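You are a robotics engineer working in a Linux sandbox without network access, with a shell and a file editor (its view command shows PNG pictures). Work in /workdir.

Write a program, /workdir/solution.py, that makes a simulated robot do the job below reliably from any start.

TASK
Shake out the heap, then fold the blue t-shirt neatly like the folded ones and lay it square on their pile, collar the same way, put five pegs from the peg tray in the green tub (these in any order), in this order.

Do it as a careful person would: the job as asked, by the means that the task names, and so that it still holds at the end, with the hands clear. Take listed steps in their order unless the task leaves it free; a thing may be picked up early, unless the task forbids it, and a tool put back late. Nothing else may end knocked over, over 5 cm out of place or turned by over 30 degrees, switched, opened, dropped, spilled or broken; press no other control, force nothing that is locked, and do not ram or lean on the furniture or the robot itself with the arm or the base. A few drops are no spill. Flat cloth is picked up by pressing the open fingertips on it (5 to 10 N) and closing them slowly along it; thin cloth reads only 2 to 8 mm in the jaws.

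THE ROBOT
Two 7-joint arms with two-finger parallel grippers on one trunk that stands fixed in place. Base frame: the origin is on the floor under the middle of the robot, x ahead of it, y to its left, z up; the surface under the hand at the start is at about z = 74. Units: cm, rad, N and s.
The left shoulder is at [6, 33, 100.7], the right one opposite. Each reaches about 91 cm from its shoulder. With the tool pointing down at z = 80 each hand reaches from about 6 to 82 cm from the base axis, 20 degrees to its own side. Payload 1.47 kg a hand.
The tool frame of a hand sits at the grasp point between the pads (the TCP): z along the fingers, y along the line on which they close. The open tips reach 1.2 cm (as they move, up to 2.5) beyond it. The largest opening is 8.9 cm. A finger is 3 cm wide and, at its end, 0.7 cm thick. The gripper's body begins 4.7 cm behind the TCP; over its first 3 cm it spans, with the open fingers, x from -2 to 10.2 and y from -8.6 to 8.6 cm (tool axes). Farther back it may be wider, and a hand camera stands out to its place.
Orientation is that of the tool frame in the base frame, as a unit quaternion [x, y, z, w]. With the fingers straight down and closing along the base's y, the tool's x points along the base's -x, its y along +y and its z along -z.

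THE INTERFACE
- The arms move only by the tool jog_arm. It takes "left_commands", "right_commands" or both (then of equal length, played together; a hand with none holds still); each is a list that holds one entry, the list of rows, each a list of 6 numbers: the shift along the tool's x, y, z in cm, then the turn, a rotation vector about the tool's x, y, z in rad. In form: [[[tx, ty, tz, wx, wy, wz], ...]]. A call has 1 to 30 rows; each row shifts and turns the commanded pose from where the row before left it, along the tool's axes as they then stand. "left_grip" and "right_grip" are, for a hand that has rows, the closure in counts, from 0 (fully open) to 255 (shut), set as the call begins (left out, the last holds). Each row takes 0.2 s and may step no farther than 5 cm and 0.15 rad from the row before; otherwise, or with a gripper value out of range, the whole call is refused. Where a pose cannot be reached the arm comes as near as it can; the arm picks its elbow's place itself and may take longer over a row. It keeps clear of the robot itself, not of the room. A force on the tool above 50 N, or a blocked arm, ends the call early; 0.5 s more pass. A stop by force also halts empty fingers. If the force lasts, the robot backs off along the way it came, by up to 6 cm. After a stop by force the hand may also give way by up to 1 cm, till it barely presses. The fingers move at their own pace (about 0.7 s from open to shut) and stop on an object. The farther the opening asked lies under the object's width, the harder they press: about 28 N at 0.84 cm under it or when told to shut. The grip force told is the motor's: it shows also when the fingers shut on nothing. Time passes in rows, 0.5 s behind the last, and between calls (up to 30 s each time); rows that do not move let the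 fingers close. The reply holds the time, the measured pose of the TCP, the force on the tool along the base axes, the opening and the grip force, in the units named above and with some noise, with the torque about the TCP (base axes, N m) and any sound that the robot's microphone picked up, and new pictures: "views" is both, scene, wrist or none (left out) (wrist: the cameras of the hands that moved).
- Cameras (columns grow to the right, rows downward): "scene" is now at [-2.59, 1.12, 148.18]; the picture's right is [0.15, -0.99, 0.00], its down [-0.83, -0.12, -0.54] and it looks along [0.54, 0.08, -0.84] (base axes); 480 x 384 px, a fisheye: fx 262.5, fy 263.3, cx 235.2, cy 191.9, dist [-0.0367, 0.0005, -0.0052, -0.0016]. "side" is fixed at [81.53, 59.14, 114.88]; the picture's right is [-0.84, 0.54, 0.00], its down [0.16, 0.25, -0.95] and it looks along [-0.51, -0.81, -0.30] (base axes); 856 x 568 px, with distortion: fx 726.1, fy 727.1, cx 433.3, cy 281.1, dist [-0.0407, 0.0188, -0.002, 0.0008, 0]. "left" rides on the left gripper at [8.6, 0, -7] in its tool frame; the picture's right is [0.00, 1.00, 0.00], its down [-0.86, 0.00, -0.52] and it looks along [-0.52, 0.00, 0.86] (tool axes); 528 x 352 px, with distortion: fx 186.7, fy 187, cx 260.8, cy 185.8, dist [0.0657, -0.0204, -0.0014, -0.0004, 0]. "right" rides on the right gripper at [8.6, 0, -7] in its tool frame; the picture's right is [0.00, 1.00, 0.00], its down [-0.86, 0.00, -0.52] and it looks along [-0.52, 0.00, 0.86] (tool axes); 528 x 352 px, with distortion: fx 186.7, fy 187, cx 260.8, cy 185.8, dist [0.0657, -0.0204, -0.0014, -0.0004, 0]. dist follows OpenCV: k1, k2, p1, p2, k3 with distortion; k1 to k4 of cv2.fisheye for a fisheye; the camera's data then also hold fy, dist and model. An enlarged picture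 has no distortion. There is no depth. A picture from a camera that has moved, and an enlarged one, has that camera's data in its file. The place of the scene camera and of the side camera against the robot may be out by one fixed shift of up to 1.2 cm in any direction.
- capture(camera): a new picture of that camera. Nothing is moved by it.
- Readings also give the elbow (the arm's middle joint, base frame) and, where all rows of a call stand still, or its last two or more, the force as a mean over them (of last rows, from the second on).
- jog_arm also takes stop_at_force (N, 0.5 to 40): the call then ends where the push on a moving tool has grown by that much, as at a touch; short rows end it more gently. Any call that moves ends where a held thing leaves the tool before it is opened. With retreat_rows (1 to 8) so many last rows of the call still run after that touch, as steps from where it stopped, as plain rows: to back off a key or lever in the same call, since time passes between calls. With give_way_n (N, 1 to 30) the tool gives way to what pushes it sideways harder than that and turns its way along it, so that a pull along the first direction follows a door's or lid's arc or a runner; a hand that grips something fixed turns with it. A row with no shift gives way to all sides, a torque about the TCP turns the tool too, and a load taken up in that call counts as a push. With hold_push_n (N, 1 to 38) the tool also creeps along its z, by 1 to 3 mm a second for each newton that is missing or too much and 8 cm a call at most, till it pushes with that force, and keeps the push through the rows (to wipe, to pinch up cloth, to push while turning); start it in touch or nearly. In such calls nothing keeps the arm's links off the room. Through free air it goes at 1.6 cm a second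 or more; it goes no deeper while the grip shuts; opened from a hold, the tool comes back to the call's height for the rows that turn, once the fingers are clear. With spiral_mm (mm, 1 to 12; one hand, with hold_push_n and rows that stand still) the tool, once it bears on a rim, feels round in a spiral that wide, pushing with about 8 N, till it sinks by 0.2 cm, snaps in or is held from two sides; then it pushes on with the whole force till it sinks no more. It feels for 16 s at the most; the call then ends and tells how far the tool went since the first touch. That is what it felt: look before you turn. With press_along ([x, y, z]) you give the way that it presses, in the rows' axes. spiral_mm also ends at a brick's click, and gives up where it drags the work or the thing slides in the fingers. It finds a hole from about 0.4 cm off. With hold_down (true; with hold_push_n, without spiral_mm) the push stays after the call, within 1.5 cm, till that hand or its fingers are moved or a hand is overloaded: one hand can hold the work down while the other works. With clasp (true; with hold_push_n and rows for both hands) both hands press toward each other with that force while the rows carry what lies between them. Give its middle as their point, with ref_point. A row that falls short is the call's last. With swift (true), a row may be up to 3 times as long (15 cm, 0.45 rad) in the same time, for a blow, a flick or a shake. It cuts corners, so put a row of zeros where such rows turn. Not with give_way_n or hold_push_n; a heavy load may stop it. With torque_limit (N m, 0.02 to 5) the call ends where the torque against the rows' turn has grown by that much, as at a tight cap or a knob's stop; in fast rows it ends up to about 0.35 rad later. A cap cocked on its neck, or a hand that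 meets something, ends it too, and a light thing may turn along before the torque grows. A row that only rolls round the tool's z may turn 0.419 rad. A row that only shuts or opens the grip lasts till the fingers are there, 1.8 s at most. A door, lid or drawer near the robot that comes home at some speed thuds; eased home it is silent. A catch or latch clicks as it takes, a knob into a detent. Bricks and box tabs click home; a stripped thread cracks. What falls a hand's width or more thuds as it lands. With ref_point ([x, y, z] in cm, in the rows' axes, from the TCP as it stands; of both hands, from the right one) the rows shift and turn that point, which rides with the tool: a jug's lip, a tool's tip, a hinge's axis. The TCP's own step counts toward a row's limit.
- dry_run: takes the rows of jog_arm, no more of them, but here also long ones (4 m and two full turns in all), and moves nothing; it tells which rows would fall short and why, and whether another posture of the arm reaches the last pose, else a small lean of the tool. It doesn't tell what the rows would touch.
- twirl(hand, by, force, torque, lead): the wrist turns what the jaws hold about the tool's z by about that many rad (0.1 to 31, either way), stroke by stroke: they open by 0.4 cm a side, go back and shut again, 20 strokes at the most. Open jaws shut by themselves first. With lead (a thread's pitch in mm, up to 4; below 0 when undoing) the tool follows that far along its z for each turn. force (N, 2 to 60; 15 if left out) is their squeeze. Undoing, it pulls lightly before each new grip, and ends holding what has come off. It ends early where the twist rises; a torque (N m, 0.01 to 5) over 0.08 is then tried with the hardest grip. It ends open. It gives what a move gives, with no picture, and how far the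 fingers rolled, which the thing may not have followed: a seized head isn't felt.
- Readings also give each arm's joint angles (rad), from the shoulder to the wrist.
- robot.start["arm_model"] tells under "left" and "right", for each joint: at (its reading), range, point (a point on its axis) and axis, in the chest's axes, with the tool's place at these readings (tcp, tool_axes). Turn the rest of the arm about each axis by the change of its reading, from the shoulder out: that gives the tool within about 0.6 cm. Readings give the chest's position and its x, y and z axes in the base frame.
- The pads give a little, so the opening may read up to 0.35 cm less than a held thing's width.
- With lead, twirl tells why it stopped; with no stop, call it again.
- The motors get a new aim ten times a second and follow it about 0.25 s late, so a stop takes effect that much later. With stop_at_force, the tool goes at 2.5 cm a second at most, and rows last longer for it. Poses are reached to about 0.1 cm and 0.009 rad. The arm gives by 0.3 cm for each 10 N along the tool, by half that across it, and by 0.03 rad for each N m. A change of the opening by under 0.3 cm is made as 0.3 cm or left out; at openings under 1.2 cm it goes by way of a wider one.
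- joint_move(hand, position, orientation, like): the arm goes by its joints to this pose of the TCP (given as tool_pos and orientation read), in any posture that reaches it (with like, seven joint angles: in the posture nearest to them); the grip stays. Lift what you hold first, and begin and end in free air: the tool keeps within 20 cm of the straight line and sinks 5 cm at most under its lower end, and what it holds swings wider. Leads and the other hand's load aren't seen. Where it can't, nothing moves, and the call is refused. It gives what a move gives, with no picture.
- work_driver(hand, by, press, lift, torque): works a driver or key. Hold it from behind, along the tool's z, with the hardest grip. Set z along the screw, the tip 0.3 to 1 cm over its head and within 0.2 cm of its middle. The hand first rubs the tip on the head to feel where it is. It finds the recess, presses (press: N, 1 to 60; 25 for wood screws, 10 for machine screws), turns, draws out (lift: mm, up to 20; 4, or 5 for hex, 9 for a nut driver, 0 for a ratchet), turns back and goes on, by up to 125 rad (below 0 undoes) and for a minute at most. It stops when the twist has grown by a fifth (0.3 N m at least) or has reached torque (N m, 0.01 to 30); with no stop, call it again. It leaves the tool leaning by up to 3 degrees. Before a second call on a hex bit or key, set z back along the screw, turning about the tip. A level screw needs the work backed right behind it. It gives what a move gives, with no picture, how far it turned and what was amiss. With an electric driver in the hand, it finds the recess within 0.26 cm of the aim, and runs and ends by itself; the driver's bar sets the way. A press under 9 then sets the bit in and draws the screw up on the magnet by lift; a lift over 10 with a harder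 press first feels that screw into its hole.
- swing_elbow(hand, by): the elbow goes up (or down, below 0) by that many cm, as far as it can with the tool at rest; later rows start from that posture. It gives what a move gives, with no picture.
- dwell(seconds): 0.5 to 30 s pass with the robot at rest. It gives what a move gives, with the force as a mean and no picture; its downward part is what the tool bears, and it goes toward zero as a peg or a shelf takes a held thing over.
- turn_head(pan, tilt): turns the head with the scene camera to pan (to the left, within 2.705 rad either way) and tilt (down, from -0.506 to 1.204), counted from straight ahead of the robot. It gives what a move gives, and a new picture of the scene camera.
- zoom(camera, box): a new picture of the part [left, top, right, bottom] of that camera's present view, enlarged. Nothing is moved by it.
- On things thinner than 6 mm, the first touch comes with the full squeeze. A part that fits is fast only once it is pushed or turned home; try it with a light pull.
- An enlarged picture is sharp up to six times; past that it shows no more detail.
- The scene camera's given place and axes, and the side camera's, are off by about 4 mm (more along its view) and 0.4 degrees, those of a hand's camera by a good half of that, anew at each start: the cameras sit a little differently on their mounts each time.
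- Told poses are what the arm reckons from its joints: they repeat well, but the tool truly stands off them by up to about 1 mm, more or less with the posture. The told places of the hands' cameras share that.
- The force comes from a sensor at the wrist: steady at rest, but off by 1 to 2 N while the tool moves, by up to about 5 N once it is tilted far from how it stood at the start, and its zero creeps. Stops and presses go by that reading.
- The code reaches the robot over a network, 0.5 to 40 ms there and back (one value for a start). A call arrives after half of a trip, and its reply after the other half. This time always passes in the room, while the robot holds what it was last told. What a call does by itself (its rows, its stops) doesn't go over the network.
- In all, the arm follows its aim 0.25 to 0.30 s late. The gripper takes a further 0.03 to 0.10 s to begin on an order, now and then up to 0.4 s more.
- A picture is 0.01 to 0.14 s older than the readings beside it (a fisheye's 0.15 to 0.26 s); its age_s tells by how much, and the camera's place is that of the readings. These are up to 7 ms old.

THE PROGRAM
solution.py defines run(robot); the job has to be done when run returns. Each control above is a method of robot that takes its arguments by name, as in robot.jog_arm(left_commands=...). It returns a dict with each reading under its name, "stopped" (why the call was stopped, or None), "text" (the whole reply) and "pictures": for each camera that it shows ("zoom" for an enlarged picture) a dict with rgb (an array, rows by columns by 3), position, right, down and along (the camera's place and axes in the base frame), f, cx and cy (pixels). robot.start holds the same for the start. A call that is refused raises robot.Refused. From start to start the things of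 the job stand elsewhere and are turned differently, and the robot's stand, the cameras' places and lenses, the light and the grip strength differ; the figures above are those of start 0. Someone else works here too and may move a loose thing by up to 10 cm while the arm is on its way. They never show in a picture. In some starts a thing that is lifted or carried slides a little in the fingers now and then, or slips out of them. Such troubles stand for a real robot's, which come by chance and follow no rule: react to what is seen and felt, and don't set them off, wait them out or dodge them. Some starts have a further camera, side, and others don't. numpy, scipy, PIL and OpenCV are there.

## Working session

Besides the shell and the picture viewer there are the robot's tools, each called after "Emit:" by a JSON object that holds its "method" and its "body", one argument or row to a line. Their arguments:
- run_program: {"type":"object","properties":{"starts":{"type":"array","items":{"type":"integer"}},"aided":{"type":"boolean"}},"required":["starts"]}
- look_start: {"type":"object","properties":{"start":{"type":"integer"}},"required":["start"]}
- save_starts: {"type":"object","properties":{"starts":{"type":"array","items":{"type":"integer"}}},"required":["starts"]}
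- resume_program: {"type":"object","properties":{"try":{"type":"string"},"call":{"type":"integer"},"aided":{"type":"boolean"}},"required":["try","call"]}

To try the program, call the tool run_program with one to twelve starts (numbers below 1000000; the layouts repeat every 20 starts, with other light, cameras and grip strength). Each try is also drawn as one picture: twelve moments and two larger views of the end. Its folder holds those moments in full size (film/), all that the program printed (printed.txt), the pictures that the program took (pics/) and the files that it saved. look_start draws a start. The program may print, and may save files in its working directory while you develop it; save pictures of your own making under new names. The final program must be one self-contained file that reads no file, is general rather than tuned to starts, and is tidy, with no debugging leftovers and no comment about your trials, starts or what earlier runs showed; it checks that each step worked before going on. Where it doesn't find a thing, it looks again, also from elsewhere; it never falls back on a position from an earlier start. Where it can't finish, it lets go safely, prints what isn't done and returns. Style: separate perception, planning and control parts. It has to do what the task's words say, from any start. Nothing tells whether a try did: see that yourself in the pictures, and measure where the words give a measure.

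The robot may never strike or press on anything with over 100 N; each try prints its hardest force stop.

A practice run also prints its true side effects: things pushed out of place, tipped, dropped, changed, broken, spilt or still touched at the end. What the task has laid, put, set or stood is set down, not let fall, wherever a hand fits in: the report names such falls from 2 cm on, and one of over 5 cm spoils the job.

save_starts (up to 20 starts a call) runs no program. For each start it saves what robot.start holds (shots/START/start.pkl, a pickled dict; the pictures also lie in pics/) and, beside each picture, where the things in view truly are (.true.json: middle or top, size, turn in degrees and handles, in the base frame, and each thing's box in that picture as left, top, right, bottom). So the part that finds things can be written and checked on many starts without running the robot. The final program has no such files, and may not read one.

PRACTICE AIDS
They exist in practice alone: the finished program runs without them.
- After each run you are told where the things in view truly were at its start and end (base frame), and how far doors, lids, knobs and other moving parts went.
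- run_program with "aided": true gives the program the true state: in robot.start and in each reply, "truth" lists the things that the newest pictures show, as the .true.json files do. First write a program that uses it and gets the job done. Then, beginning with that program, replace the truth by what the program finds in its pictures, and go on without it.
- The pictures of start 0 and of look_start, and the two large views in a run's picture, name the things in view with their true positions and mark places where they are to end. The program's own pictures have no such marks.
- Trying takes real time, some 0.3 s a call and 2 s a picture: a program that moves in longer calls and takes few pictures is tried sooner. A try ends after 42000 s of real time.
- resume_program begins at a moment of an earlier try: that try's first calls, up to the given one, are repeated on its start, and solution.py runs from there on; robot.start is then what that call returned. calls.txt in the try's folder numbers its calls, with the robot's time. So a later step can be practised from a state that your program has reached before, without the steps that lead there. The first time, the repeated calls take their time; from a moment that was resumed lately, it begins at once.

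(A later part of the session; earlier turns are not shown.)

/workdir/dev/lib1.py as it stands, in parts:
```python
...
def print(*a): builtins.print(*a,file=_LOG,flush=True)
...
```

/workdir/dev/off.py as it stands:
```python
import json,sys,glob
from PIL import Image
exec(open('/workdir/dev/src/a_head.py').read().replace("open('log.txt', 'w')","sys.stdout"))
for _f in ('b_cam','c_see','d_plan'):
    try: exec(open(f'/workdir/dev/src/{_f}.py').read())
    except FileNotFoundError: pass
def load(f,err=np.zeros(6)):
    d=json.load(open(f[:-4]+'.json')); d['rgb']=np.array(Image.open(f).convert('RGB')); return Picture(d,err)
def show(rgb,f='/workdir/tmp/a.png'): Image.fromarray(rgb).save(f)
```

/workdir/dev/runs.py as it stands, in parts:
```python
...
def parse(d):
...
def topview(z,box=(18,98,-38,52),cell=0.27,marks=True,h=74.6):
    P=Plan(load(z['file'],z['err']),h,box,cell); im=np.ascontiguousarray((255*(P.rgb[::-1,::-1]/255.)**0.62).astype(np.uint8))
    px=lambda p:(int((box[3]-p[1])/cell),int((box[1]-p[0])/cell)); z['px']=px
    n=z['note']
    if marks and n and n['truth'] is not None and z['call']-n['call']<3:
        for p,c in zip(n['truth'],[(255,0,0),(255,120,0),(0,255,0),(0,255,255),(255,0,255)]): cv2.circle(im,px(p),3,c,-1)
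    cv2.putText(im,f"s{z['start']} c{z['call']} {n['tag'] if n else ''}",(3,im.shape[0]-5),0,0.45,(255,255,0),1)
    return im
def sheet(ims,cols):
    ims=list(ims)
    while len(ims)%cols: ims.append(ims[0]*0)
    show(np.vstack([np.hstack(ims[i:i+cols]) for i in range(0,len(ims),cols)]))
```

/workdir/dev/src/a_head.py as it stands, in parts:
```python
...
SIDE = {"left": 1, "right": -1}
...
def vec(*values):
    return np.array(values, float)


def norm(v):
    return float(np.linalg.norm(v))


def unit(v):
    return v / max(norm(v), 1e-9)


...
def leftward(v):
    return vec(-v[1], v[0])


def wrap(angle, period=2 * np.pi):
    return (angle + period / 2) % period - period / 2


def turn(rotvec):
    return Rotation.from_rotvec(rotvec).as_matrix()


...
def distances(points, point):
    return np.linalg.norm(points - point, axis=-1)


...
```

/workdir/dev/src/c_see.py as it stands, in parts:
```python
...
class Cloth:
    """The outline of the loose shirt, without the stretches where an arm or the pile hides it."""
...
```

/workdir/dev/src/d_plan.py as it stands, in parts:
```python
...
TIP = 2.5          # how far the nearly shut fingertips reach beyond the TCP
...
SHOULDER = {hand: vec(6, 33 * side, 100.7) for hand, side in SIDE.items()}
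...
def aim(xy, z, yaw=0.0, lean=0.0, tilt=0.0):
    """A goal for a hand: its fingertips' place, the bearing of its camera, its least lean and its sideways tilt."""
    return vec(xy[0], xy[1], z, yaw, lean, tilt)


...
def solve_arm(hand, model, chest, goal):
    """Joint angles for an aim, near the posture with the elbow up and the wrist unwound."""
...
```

```bash
cd /workdir; grep -h SHORT runs/028_start{1,2,4,9}/log.txt | awk 'NR%4==1' | cut -c1-600; grep -h -B3 -A3 REFUSED runs/028_start8/log.txt | cut -c1-220; grep -h "hem hang" -A1 runs/028_start*/log.txt | cut -c1-200
```

```text
   SHORT [['right', array([31.1, 22.3, 89.2, -0.1,  0. ,  0.1]), array([31.7, 19.5, 90. ]), [0.58, 0.44, 0.62, 1.69, -0.27, 1.04, 1.38]]] ['right hand out of reach, approached as far as the arm can: row 13 (row 13: the arm would meet the other arm; short by 2.9 cm and 0.0 rad)']
   SHORT [['right', array([30.5, 24.1, 89.2,  0.4,  0. , -0.1]), array([32. , 17.5, 90.7]), [0.61, 0.46, 0.62, 1.61, -0.33, 1.21, 0.97]]] ['right hand out of reach, approached as far as the arm can: row 13 (row 13: the arm would meet the other arm; short by 2.9 cm and 0.017 rad)']
   SHORT [['right', array([49.4, 23.9, 89.2,  1.8,  0. , -0. ]), array([49.1, 19.8, 90.2]), [0.68, 0.83, 0.41, 0.99, -0.34, 1.35, -0.63]]] ['right hand out of reach, approached as far as the arm can: row 25 (row 25: the arm would meet the other arm; short by 2.0 cm and 0.087 rad)']
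   SHORT [['right', array([31.1, 21.3, 89.2,  0.4,  0. , -0.1]), array([31.6, 17.5, 90.2]), [0.61, 0.46, 0.63, 1.63, -0.33, 1.2, 0.98]]] ['right hand out of reach, approached as far as the arm can: row 13 (row 13: the arm would meet the other arm; short by 4.0 cm and 0.035 rad)']
[31 50.2s 1356] trailed L [79.4 19.  79.2] 0.4 [-0.6 -0.3  1.5] R [ 42. -32. 102.] 8.88 [ 0.   0.1 -0.1] j1j3 [0.1 0.1] [0. 0.]
      hem [[52.9, 18.4, 75.1], [70.2, 16.0, 74.5]] slv [[62.4, 10.2, 75.5], [61.5, 5.4, 74.1]] neck [80.0, 15.0, 80.2] open 0.19 top 82.2
   pinch [['right', array([57.2, 18.6]), 113.49, 0.08, 0.01]]
   REFUSED right [57.2 18.6 89.2  2.   0.   0. ] it found no way there; nothing moved
   REFUSED right [57.2 18.6 89.2  2.   0.   0. ] it found no way there; nothing moved
[36 62.7s 2197] shut L [79.4 19.  79.2] 0.4 [-0.4 -0.4  1.3] R [57.5 18.8 74.6] 0.68 [-0.1 -0.4  6.8] j1j3 [0.1 0.1] [0.6 0.3]
      hem [[55.1, 19.5, 74.1], [70.1, 15.9, 74.5]] slv [[62.4, 10.0, 75.6], [61.6, 5.2, 74.1]] neck [80.0, 15.0, 80.2] open 0.18 top 82.1
[41 77.4s 2739] hang L [ 42.1  48.  102. ] 2.52 [ 0.1 -0.2  0.5] R [ 46.4   5.4 154. ] 0.52 [ 0.3 -0.4 -0.3] j1j3 [-0.2 -0.2] [0.7 0.1]
[143 295.7s 6589] hem hang L [ 49.3  32.7 145. ] 0.43 [-0.4 -1.1 -0.5] R [ 46.8 -11.8 145.1] 0.29 [-0.3  1.3 -0.6] j1j3 [-0.  0.] [0.3 0.3]
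      hem [[46.4, -11.2, 144.5], [48.9, 32.7, 144.3]] slv [[46.7, 39.8, 94.2], [46.4, -12.6, 91.8]] neck [48.7, 16.7, 82.8] open 0.1 top 147.5
--
[155 322.7s 6900] hem hang L [ 49.5  32.8 145.1] 0.35 [-0.1 -1.1 -0.8] R [ 46.7 -11.8 145. ] 0.23 [-0.1  1.1  0. ] j1j3 [-0.1  0.1] [0.2 0.4]
      hem [[45.9, -10.2, 144.3], [49.1, 32.8, 144.3]] slv [[51.2, 41.3, 93.6], [48.7, -12.5, 91.8]] neck [49.8, 16.6, 82.2] open 0.11 top 146.9
--
[183 390.2s 7616] hem hang L [ 49.5  32.5 145.1] 0.35 [-0.1 -1.  -0.5] R [ 46.7 -11.6 144.9] 0.23 [ 0.1  1.  -0.4] j1j3 [ 0.1 -0.1] [0.4 0.2]
      hem [[48.2, 31.9, 146.7], [48.1, -9.3, 146.3]] slv [[43.8, -15.5, 93.2], [52.0, 39.3, 94.6]] neck [48.3, 11.6, 83.2] open 0.11 top 147.9
--
[187 389.8s 7898] hem hang L [ 44.   30.5 145.1] 0.38 [ 0.3 -0.9  0.1] R [ 46.6 -15.1 144.8] 0.38 [ 0.2  1.3 -0.6] j1j3 [-0.   0.1] [0.2 0.3]
      hem [[46.0, -14.2, 145.7], [43.6, 29.0, 145.7]] slv [[42.7, 31.5, 90.6], [46.7, -19.3, 91.9]] neck [45.1, 7.1, 81.8] open 0.1 top 147.8
--
[214 455.8s 8687] hem hang L [ 44.   29.5 144.9] 0.38 [ 0.6 -1.1 -0.2] R [ 46.9 -14.1 145. ] 0.24 [ 0.1  1.2 -0.2] j1j3 [ 0.2 -0.1] [0.4 0.1]
      hem [[43.2, 31.1, 146.1], [45.9, -12.5, 146.9]] slv [[46.9, -15.0, 91.2], [42.2, 35.4, 90.7]] neck [45.9, 8.1, 81.1] open 0.09 top 148.0
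--
[124 255.3s 5767] hem hang L [ 47.5  19.  145. ] 0.35 [ 0.5 -1.2  0.6] R [ 48.8 -25.  144.9] 0.35 [-0.2  0.5  0.1] j1j3 [0.3 0.1] [0.1 0.1]
      hem [[48.6, -23.4, 145.1], [47.3, 17.5, 145.1]] slv [[53.7, 23.7, 92.9], [45.9, -26.4, 93.6]] neck [49.1, -1.1, 82.5] open 0.11 top 147.5
--
[153 327.3s 6552] hem hang L [ 47.6  20.3 145.1] 0.4 [ 0.2 -1.1  1.2] R [ 48.7 -26.2 145.1] 0.2 [-0.6  0.4  0.3] j1j3 [0.2 0.1] [0.1 0. ]
      hem [[47.2, 21.1, 145.7], [49.9, -22.0, 146.8]] slv [[45.9, -24.8, 95.7], [50.8, 22.1, 95.5]] neck [48.6, -2.7, 85.0] open 0.1 top 148.0
--
[92 183.8s 4673] hem hang L [ 48.5  22.8 145.1] 0.29 [ 0.  -1.  -0.7] R [ 48.6 -20.8 145.1] 0.35 [ 0.1  1.  -1. ] j1j3 [0.1 0.2] [0.2 0.1]
      hem [[48.3, 22.2, 144.6], [48.4, -20.4, 145.1]] slv [[48.2, -22.8, 93.6], [46.5, 25.0, 92.9]] neck [49.3, 0.7, 82.0] open 0.09 top 147.7
--
[121 243.9s 5732] hem hang L [ 49.5  37.2 144.9] 0.35 [-0.1 -1.2 -0.7] R [ 45.6  -7.3 145. ] 0.35 [ 0.1  0.6 -0.4] j1j3 [-0.1 -0. ] [0.4 0.4]
      hem [[49.3, 36.8, 144.9], [45.5, -7.7, 145.0]] slv [[44.8, -11.4, 91.3], [49.0, 37.7, 92.5]] neck [47.8, 13.3, 80.8] open 0.1 top 147.6
--
[103 211.6s 5116] hem hang L [ 44.7  24.4 145. ] 0.41 [-1.  -0.8 -0.2] R [ 45.8 -17.2 144.9] 0.27 [ 1.6 -0.4 -0.8] j1j3 [0.1 0.2] [0.2 0.3]
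      hem [[44.7, 26.7, 144.5], [44.7, -17.7, 146.4]] slv [[51.4, -16.7, 92.3], [43.4, 28.4, 93.1]] neck [46.0, 5.6, 80.6] open 0.1 top 147.4
```

```bash
cd /workdir; cat > tmp/v3.py <<'EOF'
exec(open('/workdir/dev/off.py').read()); exec(open('/workdir/dev/runs.py').read())
for s in range(12):
    Z,N=parse(f'/workdir/runs/028_start{s}')
    for n in N:
        if n['tag']=='two-hand hang':
            T=n['truth']; names=['H1','H2','S1','S2','N']
            w=lambda h:(lambda d:f"{names[np.argmin(d)]}({d.min():.0f})")(distances(T,n[h]))
            print(s,n['call'],'span %.0f'%norm(n['left']-n['right']),w('left'),w('right'),n['lo'],n['ro'],'depth',(n['left'][2]-T[:,2]).round())
EOF
python3 tmp/v3.py
```

```text
0 53 span 51 H2(14) S2(6) 0.35 0.61 depth [35. 13. 33.  4. 32.]
0 72 span 59 S1(1) S2(8) 0.49 0.61 depth [41. 48.  1.  6. 21.]
0 104 span 63 H2(1) S2(1) 0.43 0.61 depth [32.  0. 46.  0. 31.]
0 125 span 62 S1(2) S2(1) 0.41 0.61 depth [46. 48.  0.  0. 16.]
1 58 span 62 N(3) H2(9) 0.32 0.44 depth [31.  5. 33. 28.  2.]
2 57 span 56 N(1) H1(2) 0.68 0.41 depth [ 0. 37. 27. 22.  0.]
2 85 span 61 N(6) H2(1) 0.43 0.35 depth [38. -1. 33. 21.  4.]
2 114 span 59 H1(1) N(1) 0.35 0.27 depth [-0. 39. 31. 24.  1.]
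2 142 span 48 H2(1) S1(6) 0.35 0.59 depth [40. -0.  4. 45. 11.]
2 170 span 55 S1(3) S2(2) 0.57 0.41 depth [ 2. 31.  2.  1. 18.]
3 53 span 49 H1(2) S1(1) 0.29 0.83 depth [-0. 12. -0. 52. 32.]
3 74 span 57 S2(2) S1(1) 0.4 0.83 depth [50. 43. -0. -2. 16.]
4 83 span 56 H2(18) S1(4) 0.35 0.51 depth [17. 17.  1. 50. 21.]
4 103 span 48 S2(2) S1(5) 0.64 0.51 depth [50. 52.  2. -2.  8.]
5 53 span 43 N(6) H2(13) 0.71 0.53 depth [21. 12. 11. 38.  6.]
5 82 span 48 S2(2) H1(2) 0.53 0.84 depth [-2. 19. 24. -2. 24.]
5 102 span 60 S2(2) H2(8) 0.53 0.81 depth [21.  6. 17. -2. 21.]
5 132 span 53 N(6) H1(3) 0.31 0.28 depth [-1. 42. 24. 30.  3.]
5 162 span 59 S2(5) H2(2) 0.68 0.4 depth [29.  1. 40.  4. 22.]
5 191 span 46 S1(2) S2(4) 0.37 0.84 depth [42. 49.  0. -0. 12.]
5 219 span 45 H2(3) S1(3) 0.43 0.87 depth [34.  1.  2. 13. 13.]
6 58 span 52 S2(6) H2(4) 0.61 0.41 depth [ 2.  1. 43. -2. 21.]
6 86 span 58 H1(21) S1(2) 0.29 0.52 depth [20. 19. -1. 54. 33.]
6 105 span 60 S2(2) S1(2) 0.43 0.52 depth [41. 48. -1. -2. 14.]
6 136 span 50 H1(18) S1(2) 0.35 0.81 depth [18. 19.  2. 52. 27.]
6 165 span 49 S2(2) H1(12) 0.35 0.64 depth [ 8. 13. 51. -2. 33.]
6 184 span 61 S2(2) S1(2) 0.35 0.49 depth [39. 52. -1. -2. 13.]
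6 214 span 66 S2(2) H2(1) 0.72 0.35 depth [21.  0. 46.  0. 30.]
7 57 span 46 N(7) H2(2) 0.68 0.51 depth [16. -1. 10. 41.  7.]
7 86 span 52 S2(1) S1(2) 0.41 0.68 depth [50. 51. -1.  1. 10.]
8 54 span 53 S1(5) H1(4) 0.52 0.48 depth [-0.  5.  3. 14. 16.]
8 83 span 50 N(4) H1(10) 0.4 0.72 depth [10. 18. 15. 34.  3.]
8 112 span 47 S2(2) S1(4) 0.44 0.6 depth [47. 42.  3.  1. 15.]
8 142 span 59 N(4) H2(6) 0.44 0.32 depth [33.  2. 15. 39.  3.]
8 170 span 48 S2(2) H1(10) 0.48 0.4 depth [ 9. 25. 51. -1. 27.]
8 197 span 46 S1(2) S2(3) 0.4 0.6 depth [50. 50.  0.  2.  3.]
8 225 span 55 S1(5) H1(3) 0.88 0.36 depth [-1. 30.  3. 38. 24.]
9 56 span 57 S2(1) H2(3) 0.52 0.64 depth [15. -3. 43. -0. 26.]
10 56 span 47 S2(3) H2(13) 0.66 0.63 depth [24. 13. 52.  3. 31.]
10 85 span 47 S1(2) S2(13) 0.38 0.38 depth [33. 47.  1. 12.  4.]
10 114 span 56 N(3) H1(5) 0.38 0.59 depth [ 5. 20. 35. 26.  1.]
10 147 span 58 S1(2) H1(1) 0.38 0.49 depth [-0. 16.  1. 52. 34.]
10 168 span 65 S1(2) S2(2) 0.38 0.53 depth [51. 49.  1. -2. 14.]
11 55 span 58 H1(1) N(4) 0.55 0.48 depth [ 0. 36. 23. 31.  4.]
11 87 span 64 H2(2) S2(2) 0.44 0.44 depth [32.  1. 45. -0. 33.]
11 106 span 57 S1(3) S2(1) 0.64 0.44 depth [46. 42.  2.  0. 20.]
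```

```bash
cd /workdir; cat > dev/arm.py <<'EOF'
import pickle
ST=pickle.load(open('/workdir/shots/13/start.pkl','rb'))
def chain(hand,angles):
    model=ST['arm_model'][hand]; spin,shift,pts=np.eye(3),vec(*ST['chest position']),[]
    for point,axis,change in zip(np.array(model['point']),np.array(model['axis']),np.array(angles)-model['at']):
        pts.append(spin@point+shift); own=turn(unit(axis)*change); shift,spin=shift+spin@(point-own@point),spin@own
    A=spin@np.transpose(model['tool_axes']); tcp=spin@model['tcp']+shift
    return np.array(pts+[tcp]),A
def dense(hand,angles):
    p,A=chain(hand,angles); P=np.vstack([np.linspace(a,b,15) for a,b in zip(p[1:-1],p[2:])]+[np.linspace(p[-1]-7*A[:,2],p[-1]+A@vec(6,0,-7),5)])
    return P
def ang(hand,g): return solve_arm(hand,ST['arm_model'][hand],ST['chest position'],g)
def clear(gl,gr,al=None,ar=None):
    L=dense('left',ang('left',gl) if al is None else al); R=dense('right',ang('right',gr) if ar is None else ar)
    d=np.linalg.norm(L[:,None]-R[None],axis=2); i,j=np.unravel_index(d.argmin(),d.shape)
    return round(d.min(),1),L[i],R[j]
EOF
cat > tmp/v4.py <<'EOF'
exec(open('/workdir/dev/off.py').read()); exec(open('/workdir/dev/arm.py').read())
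print(chain('left',ang('left',aim((79,25),79)))[0])
print('limit cases')
print(clear(aim((79.2,25.8),79),None,ar=[0.58, 0.44, 0.62, 1.69, -0.27, 1.04, 1.38]))
print(clear(aim((78.8,24.5),79),None,ar=[0.61, 0.46, 0.62, 1.61, -0.33, 1.21, 0.97]))
print(clear(aim((78.6,24.4),79),None,ar=[0.68, 0.83, 0.41, 0.99, -0.34, 1.35, -0.63]))
print('ok cases')
print(clear(aim((79.1,19.5),79),aim((51.2,16.5),89,2.2)))
print(clear(aim((79.4,19),79),aim((57.2,18.6),89,2.0)))
for y in (-2,4.5,10,15):
  for x0 in (24,29):
    for lean in (0.65,0.9):
      print('left fold',y,x0,lean,[clear(aim((x0+33,y+v2),74.5+h),aim((x0+13,y+v),74.5+h,0.96,lean))[0] for v,v2,h in((27,22.5,15),(27,22.5,0),(14,14,10),(1,5,2))], 'r',norm(vec(x0+13,y+27)-SHOULDER['right'][:2]).round(),
       'right fold',[clear(aim((x0+13,y-v),74.5+h,-0.96,lean),aim((x0+33,y-v2),74.5+h))[0] for v,v2,h in((27,22.5,15),(27,22.5,0),(14,14,10),(1,5,2))])
EOF
python3 tmp/v4.py; grep -h "pinch\|shut" runs/027*/log.txt | cut -c1-220 | head -20
```

```text
[[  6.   33.  100.7]
 [  6.   33.  100.7]
 [ 31.3  30.8 115.4]
 [ 33.9  30.3 110.8]
 [ 68.3  26.3 105.1]
 [ 68.3  26.3 105.1]
 [ 76.9  25.2  96.4]
 [ 78.7  25.   81.5]]
limit cases
(np.float64(12.9), array([ 34. ,  30.6, 110.6]), array([ 32. ,  18.3, 107.4]))
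(np.float64(12.1), array([ 33.9,  30.1, 110.6]), array([ 31.8,  18.4, 108.3]))
(np.float64(8.6), array([ 48.7,  28.2, 108.3]), array([ 48.4,  19.6, 108. ]))
ok cases
(np.float64(8.5), array([ 53.2,  24.7, 107.2]), array([ 51.2,  16.5, 106.5]))
(np.float64(7.0), array([ 57.9,  23.5, 106.3]), array([ 55.6,  17. , 105.3]))
[7 189.4s 53] shut L [83.9 29.9 74.5] 0.24 [ 0.2 -1.3  6.9] R [ 88.  -15.2  74.9] 0.24 [-1.8  0.3  6.9] j1j3 [-0.  0.] [0.1 0.2]
[29 226.0s 474] shut L [ 31.4 -24.   75.3] 0.35 [-3.3  0.   6.1] R [ 52.3 -20.9  74.7] 0.4 [-0.6  0.9  7.3] j1j3 [0.6 0.6] [0.1 0.1]
[43 253.1s 845] shut L [46.  28.9 74.1] 0.35 [ 0.1 -1.3  7.3] R [30.1 29.3 75. ] 0.24 [ 0.4 -1.5  7.1] j1j3 [0. 0.] [0.8 0.5]
[67 298.7s 1226] shut L [49.5 15.3 74.7] 0.8 [ 1.  -0.5  7.3] R [50.7 -6.6 74.8] 0.83 [-1.   0.9  7.4] j1j3 [ 0.7 -0.5] [0.3 0.3]Traceback (most recent call last):
  File "/workdir/tmp/v4.py", line 13, in <module>
    print('left fold',y,x0,lean,[clear(aim((x0+33,y+v2),74.5+h),aim((x0+13,y+v),74.5+h,0.96,lean))[0] for v,v2,h in((27,22.5,15),(27,22.5,0),(14,14,10),(1,5,2))], 'r',norm(vec(x0+13,y+27)-SHOULDER['right'][:2]).round(),
                                                                                                                                                                       ^^^^^^^^^^^^^^^^^^^^^^^^^^^^^^^^^^^^^^^^^^^^^^^^^
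AttributeError: 'float' object has no attribute 'round'
```

```bash
cd /workdir; sed -i "s/norm(vec(x0+13,y+27)-SHOULDER\['right'\]\[:2\]).round()/round(norm(vec(x0+13,y+27)-SHOULDER['right'][:2]))/; s/return round(d.min(),1)/return round(float(d.min()),1)/" tmp/v4.py dev/arm.py; python3 tmp/v4.py | tail -16; cat runs/027*/log.txt | cut -c1-200 | head -70
```

```text
left fold -2 24 0.65 [19.3, 19.8, 20.5, 21.7] r 66 right fold [19.3, 19.6, 20.3, 21.6]
left fold -2 24 0.9 [20.5, 21.1, 21.2, 22.1] r 66 right fold [20.3, 20.8, 21.1, 22.0]
left fold -2 29 0.65 [18.9, 20.1, 20.8, 21.7] r 68 right fold [18.9, 19.9, 20.5, 21.7]
left fold -2 29 0.9 [20.1, 21.2, 21.3, 22.1] r 68 right fold [19.9, 21.2, 21.2, 22.1]
left fold 4.5 24 0.65 [19.3, 19.5, 20.1, 21.4] r 72 right fold [19.4, 19.9, 20.7, 21.7]
left fold 4.5 24 0.9 [20.2, 20.7, 21.1, 22.0] r 72 right fold [20.6, 21.2, 21.2, 22.1]
left fold 4.5 29 0.65 [18.9, 19.8, 20.3, 21.7] r 74 right fold [18.9, 20.2, 21.0, 21.7]
left fold 4.5 29 0.9 [19.8, 21.0, 21.2, 22.0] r 74 right fold [20.2, 21.3, 21.3, 22.2]
left fold 10 24 0.65 [19.0, 19.4, 19.7, 21.1] r 77 right fold [19.6, 20.3, 21.0, 21.8]
left fold 10 24 0.9 [20.1, 20.4, 21.0, 21.9] r 77 right fold [21.1, 21.2, 21.3, 22.2]
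left fold 10 29 0.65 [18.3, 19.7, 20.0, 21.4] r 79 right fold [19.0, 20.6, 21.1, 21.8]
left fold 10 29 0.9 [19.7, 20.8, 21.1, 22.0] r 79 right fold [20.5, 21.4, 21.4, 22.2]
left fold 15 24 0.65 [18.4, 19.4, 19.5, 20.9] r 81 right fold [19.9, 20.7, 21.1, 21.8]
left fold 15 24 0.9 [20.1, 20.3, 21.0, 21.8] r 81 right fold [21.3, 21.3, 21.4, 22.3]
left fold 15 29 0.65 [17.8, 19.7, 19.7, 21.2] r 83 right fold [19.1, 20.9, 21.2, 21.8]
left fold 15 29 0.9 [19.8, 20.7, 21.1, 21.9] r 83 right fold [20.8, 21.5, 21.5, 22.3]
[21.7  2.4] [1.  0.1] 66.2
{'left': 22.505461406522564, 'right': -23.224584420851244} {'left': np.float64(-0.1873944110822243), 'right': np.float64(0.36132561722491124)} [(np.float64(0.29), np.float64(8.932648063461983)), (np.f
tilt {'left': (np.float64(-0.12), [-0.21, -0.97, 0.07]), 'right': (np.float64(0.18), [0.42, -0.9, -0.07])}
[6 187.0s 24] pressed L [83.8 30.2 74.4] 4.4 [-1.   0.9  5.8] R [ 87.9 -15.4  74.9] 4.35 [-2.  -1.5  4.5] j1j3 [-0.  0.] [0.1 0.2]
      hem [[89.5, -15.1, 76.5], [86.6, 30.0, 74.9]] slv [[35.0, 38.0, 76.3], [34.8, -20.4, 77.0]] neck [24.9, 2.7, 72.3] open 0.94 top 78.0
[7 189.4s 53] shut L [83.9 29.9 74.5] 0.24 [ 0.2 -1.3  6.9] R [ 88.  -15.2  74.9] 0.24 [-1.8  0.3  6.9] j1j3 [-0.  0.] [0.1 0.2]
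      hem [[90.2, -14.2, 75.0], [86.9, 29.3, 74.5]] slv [[35.0, 37.8, 76.2], [35.2, -20.0, 77.0]] neck [24.8, 2.8, 72.4] open 0.94 top 78.0
w -1.0 1.42
w -0.5 2.26
w 0.0 3.94
[14 198.9s 164] apex L [56.1 27.6 97.4] 0.24 [ 0.4 -4.3 -0.7] R [ 59.9 -17.6  97.4] 0.24 [-0.6  4.8 -0.1] j1j3 [-0.1  0.2] [0.1 0.2]
      hem [[60.3, -15.3, 96.3], [57.6, 25.5, 96.3]] slv [[35.0, 37.8, 76.2], [35.2, -20.0, 77.0]] neck [24.8, 2.8, 72.4] open 0.54 top 99.0
[16 202.6s 217] folded L [31.8 25.8 79.1] 0.24 [ 0.7 -9.3 -0.6] R [ 35.7 -19.8  79. ] 0.24 [-0.6  9.6 -0.3] j1j3 [0.2 0.1] [0.2 0.2]
      hem [[35.5, -17.6, 78.6], [31.3, 22.7, 78.4]] slv [[35.0, 37.8, 76.3], [34.6, -20.3, 76.2]] neck [24.9, 2.8, 72.2] open 0.47 top 80.6
err {'left': np.float64(-4.425423288261541), 'right': np.float64(-4.573718206031899)}
[23 214.5s 345] crossed L [ 42.  48. 102.] 2.37 [ 0.2  0.3 -0.3] R [ 42.1 -32.  102.1] 2.32 [-0.2  0.2 -0.1] j1j3 [-0.1 -0.2] [-0.  0.]
      hem [[36.5, -18.6, 78.7], [31.8, 14.8, 76.3]] slv [[34.8, 36.1, 76.1], [33.5, -22.4, 75.9]] neck [24.9, 0.9, 71.1] open 0.46 top 80.1
[21.1  0.9] [1.  0.1] 31.41 [(2, 15.0, 17.6), (4, 20.1, 21.1), (6, 22.9, 24.5), (8, 25.3, 26.3), (12, 31.0, 29.5), (16, 35.4, 28.6), (20, 34.3, 27.3), (25, 30.0, 25.3), (30, 22.3, 25.4), (34, 0.0, 0.0
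far 29.25 24.41 near 8.7 25.66 -50.41
tilt {'left': (np.float64(0.34), [-0.62, -0.78, -0.07]), 'right': (np.float64(0.07), [0.08, -0.99, -0.07])}
[28 222.2s 382] pressed L [ 31.8 -23.9  74.9] 4.51 [-0.8  1.7  5.9] R [ 52.5 -20.8  75.6] 4.4 [0.2 2.5 6.7] j1j3 [0.6 0.6] [0.1 0.1]
      hem [[33.5, -20.5, 79.3], [31.7, 14.7, 76.3]] slv [[34.8, 36.0, 76.0], [32.4, -23.1, 75.1]] neck [24.6, 0.9, 71.0] open 0.46 top 79.3
[29 226.0s 474] shut L [ 31.4 -24.   75.3] 0.35 [-3.3  0.   6.1] R [ 52.3 -20.9  74.7] 0.4 [-0.6  0.9  7.3] j1j3 [0.6 0.6] [0.1 0.1]
      hem [[32.1, -20.9, 78.7], [31.0, 13.3, 76.3]] slv [[34.5, 34.9, 75.2], [32.2, -23.8, 75.0]] neck [24.4, -0.3, 70.2] open 0.45 top 79.0
[30 232.4s 608] folded L [30.3 -3.6 77.3] 0.32 [ 0.1 -0.2  0.4] R [51.1 -4.1 76.7] 0.4 [-0.5 -0.1  0.9] j1j3 [-0.8  1.4] [0.4 0.2]
      hem [[31.6, -2.7, 75.5], [30.9, 13.4, 76.3]] slv [[34.5, 34.9, 75.2], [31.7, -4.8, 76.8]] neck [24.9, -0.3, 70.1] open 0.35 top 80.8
profile [(7.0, 14.6), (9.0, 14.5), (11.0, 14.5), (13.0, 14.5), (15.0, 14.5), (17.0, 14.5), (19.0, 14.4), (21.0, 14.4), (23.0, 14.3), (25.0, 14.2), (27.0, 13.9), (29.0, 13.4), (20.0, 14.0)]
err {'left': np.float64(0.4206551060314849), 'right': np.float64(-0.05268413926394005)}
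[37 242.9s 719] side right L [ 42.  48. 102.] 2.32 [ 0.1  0.3 -0.1] R [ 42. -32. 102.] 2.4 [-0.3  0.1  0. ] j1j3 [-0.1 -0.2] [0. 0.]
      hem [[31.7, -2.0, 75.6], [30.9, 13.5, 76.3]] slv [[34.4, 35.0, 75.2], [32.0, -4.1, 77.5]] neck [25.3, 0.2, 69.8] open 0.35 top 80.4
[21.1  0.9] [1.  0.1] 31.41 [(2, 15.7, 13.4), (4, 19.8, 14.3), (6, 22.6, 14.3), (8, 25.4, 14.3), (12, 30.6, 14.4), (16, 33.8, 14.6), (20, 31.7, 14.6), (25, 27.6, 14.6), (30, 20.0, 13.9), (34, 0.0, 0.0
far 27.21 25.97 near 11.16 27.5 54.37
tilt {'right': (np.float64(-0.22), [0.8, -0.59, 0.07]), 'left': (np.float64(-0.07), [0.08, -0.99, 0.07])}
[42 249.9s 770] pressed L [45.9 29.  74. ] 4.35 [0.  1.1 4.9] R [29.8 29.4 74.9] 4.45 [-2.  -1.7  6.6] j1j3 [0. 0.] [0.8 0.5]
      hem [[31.7, -2.0, 75.6], [30.9, 13.6, 76.3]] slv [[34.4, 35.0, 75.2], [32.0, -4.1, 77.5]] neck [25.2, 0.2, 69.8] open 0.35 top 80.4
[43 253.1s 845] shut L [46.  28.9 74.1] 0.35 [ 0.1 -1.3  7.3] R [30.1 29.3 75. ] 0.24 [ 0.4 -1.5  7.1] j1j3 [0. 0.] [0.8 0.5]
      hem [[31.6, -1.1, 75.6], [30.6, 14.9, 76.3]] slv [[34.6, 35.3, 75.1], [31.9, -3.3, 77.6]] neck [24.9, 1.1, 69.9] open 0.34 top 80.4
[44 258.3s 942] folded L [47.9  9.2 77.1] 0.35 [-1.  -0.1  0. ] R [31.6  5.3 77.6] 0.24 [0.5 0.  0.6] j1j3 [0.3 0.2] [-0.7  1.4]
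      hem [[31.6, -1.2, 75.6], [30.4, 12.4, 76.0]] slv [[37.9, 8.0, 78.9], [31.9, -3.3, 77.5]] neck [24.3, 1.0, 70.0] open 0.24 top 80.4
profile [(7.0, 14.0), (9.0, 14.1), (11.0, 14.2), (13.0, 14.2), (15.0, 14.3), (17.0, 14.3), (19.0, 14.2), (21.0, 13.8), (23.0, 13.6), (25.0, 13.6), (27.0, 13.8), (29.0, 14.0), (20.0, 14.0)]
err {'right': np.float64(0.10919760453996323), 'left': np.float64(-0.12767845063101863)}
[51 269.7s 1052] side left L [ 42.  48. 102.] 2.37 [ 0.2  0.1 -0.4] R [ 42. -32. 102.] 2.32 [ 0.  -0.1 -0.3] j1j3 [-0.1 -0.2] [0. 0.]
      hem [[31.7, -1.4, 75.7], [30.4, 12.4, 76.1]] slv [[38.6, 8.1, 78.1], [31.7, -3.6, 77.6]] neck [24.3, 1.0, 70.1] open 0.24 top 80.4
[21.1  0.9] [1.  0.1] 31.41 [(2, 13.6, 12.7), (4, 13.9, 13.6), (6, 14.1, 13.6), (8, 14.2, 13.5), (12, 14.3, 13.6), (16, 14.4, 13.8), (20, 14.3, 13.8), (25, 13.8, 13.6), (30, 14.3, 12.8), (34, 0.0, 0.0
[56 276.9s 1062] rim L [51.1 37.7 74.6] 0.48 [-0.1  2.2  0.5] R [ 42. -32. 102.] 2.32 [-0.4  0.4 -0.1] j1j3 [-0. -0.] [0. 0.]
      hem [[31.7, -1.4, 75.7], [30.4, 12.4, 76.1]] slv [[38.6, 8.1, 78.1], [31.7, -3.6, 77.6]] neck [24.3, 1.0, 70.1] open 0.24 top 80.4
[57 279.2s 1067] slid L [44.7 26.3 74.6] 0.48 [2.7 4.5 1.1] R [ 42. -32. 102.] 2.32 [-0.4  0.3 -0.1] j1j3 [0.2 0.1] [0. 0.]
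      hem [[31.7, -1.4, 75.7], [30.4, 12.4, 76.1]] slv [[38.6, 8.1, 78.1], [31.7, -3.6, 77.6]] neck [24.3, 1.0, 70.1] open 0.24 top 80.4
{'left': 12.019282471665253, 'right': -10.095468641167049} {'left': np.float64(30.888007021617543), 'right': np.float64(30.229786278807186)}
tilt {'left': (np.float64(0.07), [0.99, 0.08, -0.07]), 'right': (np.float64(-0.07), [-0.99, -0.08, 0.07])}
[66 295.7s 1124] pressed L [49.4 15.4 74.2] 6.53 [0.  0.  2.2] R [50.6 -6.7 74.2] 6.53 [-0.1  0.2  2.8] j1j3 [ 0.7 -0.5] [0.3 0.3]
      hem [[31.7, -1.4, 75.7], [30.5, 12.4, 76.1]] slv [[38.8, 8.1, 77.9], [31.8, -3.6, 77.6]] neck [24.2, 1.0, 70.1] open 0.24 top 80.4
[67 298.7s 1226] shut L [49.5 15.3 74.7] 0.8 [ 1.  -0.5  7.3] R [50.7 -6.6 74.8] 0.83 [-1.   0.9  7.4] j1j3 [ 0.7 -0.5] [0.3 0.3]
      hem [[34.0, -1.3, 75.7], [32.8, 12.5, 76.1]] slv [[41.0, 8.4, 77.9], [34.3, -3.5, 77.6]] neck [24.8, 1.0, 72.3] open 0.23 top 80.4
[68 302.7s 1320] hang L [ 36.6  14.2 112.2] 0.72 [ 0.  -0.5 -0.9] R [ 38.4  -7.9 112.8] 0.83 [-0.1  1.  -0.8] j1j3 [ 1.  -0.5] [0.3 0.3]
      hem [[35.5, 0.2, 83.3], [30.5, 12.8, 80.7]] slv [[30.4, 9.8, 96.2], [34.1, -3.0, 95.4]] neck [37.2, 0.4, 85.2] open 0.08 top 116.6
   SHORT [('left', array([ 63.2,  55.7, 112.5,   1.6,   0. ,   0. ]), array([ 40.6,  20.8, 112.3]), [0.693, 0.201, -0.452, 1.288, -3.053, -1.655, -1.237]), ('right', array([ 63.9,  33.6, 112.5,  -1.5,
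   SHORT [('left', array([ 63.2,  55.7, 112.5,   1.6,   0. ,   0. ]), array([ 42. ,  23.4, 112.6]), [0.628, 0.206, -0.476, 1.271, -3.044, -1.651, -1.325]), ('right', array([ 63.9,  33.6, 112.5,  -1.5,
   SHORT [('left', array([ 63.2,  55.7, 112.5,   1.6,   0. ,   0. ]), array([ 42.8,  25. , 112.8]), [0.489, 0.213, -0.361, 1.243, -3.065, -1.655, -1.353]), ('right', array([ 63.9,  33.6, 112.5,  -1.5,
   SHORT [('left', array([ 63.2,  55.7, 112.5,   1.6,   0. ,   0. ]), array([ 43.6,  26.6, 113. ]), [0.449, 0.218, -0.377, 1.227, -3.053, -1.649, -1.407]), ('right', array([ 63.9,  33.6, 112.5,  -1.5,
```

```bash
cd /workdir; cat > tmp/ds.py <<'EOF'
exec(open('/workdir/dev/off.py').read()); exec(open('/workdir/dev/runs.py').read()); exec(open('/workdir/dev/arm.py').read())
NAMES=['H1','H2','S1','S2','N']
def rods_of(n):
    rods=[]
    for h in SIDE:
        p,A=chain(h,ang(h,aim(n[h][:2],n[h][2])))
        rods+=[(SHOULDER[h],p[3],8),(p[3],p[4],8),(p[7]-24.7*A[:,2],p[7]-8*A[:,2],6),(p[7]-8*A[:,2],p[7]+TIP*A[:,2],3.5)]
    return rods
def dataset(run,tags,starts=range(12)):
    out=[]
    for s in starts:
        Z,N=parse(f'/workdir/runs/{run}_start{s}')
        for z in Z:
            n=z['note']
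            if n and n['tag'] in tags and z['call']-n['call']<2:
                z['cloth']=Cloth(load(z['file'],z['err']),z['room'],rods_of(n)); z['hang']=N[N.index(n)-1] if False else [m for m in N if m['call']<n['call']][-1]; out.append(z)
    return out
def kind(T,p):
    d=distances(T[:,:len(p)],p); return f"{NAMES[np.argmin(d)]}({d.min():.0f})"
EOF
cat > tmp/v5.py <<'EOF'
exec(open('/workdir/tmp/ds.py').read())
D=dataset('028',['laid']); ims=[]
def corners(cloth,limit):
    P=cloth.all; out=[]
    for span,name in((6,'a'),):
        a,b=np.roll(P,span,0)-P,np.roll(P,-span,0)-P
        bend=wrap(np.arctan2(b[:,1],b[:,0])-np.arctan2(-a[:,1],-a[:,0]))
    pk=[i for i in range(len(P)) if bend[i]>0.75 and bend[i]==max(bend[np.arange(i-6,i+7)%len(P)]) and cloth.sure[i] and P[i,0]<limit]
    for i in pk:
        st=[]
        for sg in(1,-1):
            L=0
            for k in range(10,100):
                seg=P[(i+sg*np.arange(2,k))%len(P)]; n=leftward(unit(seg[-1]-seg[0]))
                if np.abs((seg-seg[0])@n).max()>0.8: break
                L=k/2
            st.append(L)
        out.append((i,bend[i],st))
    return out
for z in D:
    n=z['note']; im=topview(z,(22,92,-30,48),cell=0.25,marks=True); c=z['cloth']; hx=n['left'][0]
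    for i,b,st in corners(c,hx-11):
        p=z['px'](c.all[i]); cv2.circle(im,p,6,(255,255,255),1); cv2.putText(im,f"{np.degrees(b):.0f}:{st[0]:.0f}/{st[1]:.0f}",(p[0]-30,p[1]+18),0,0.38,(0,0,0),1)
    ims.append(im)
sheet(ims[:24],6); os.rename('/workdir/tmp/a.png','/workdir/tmp/b.png') if 0 else None
import shutil; shutil.copy('/workdir/tmp/a.png','/workdir/tmp/b.png'); sheet(ims[24:],6)
EOF
python3 tmp/v5.py
```

```text
(no output)
```

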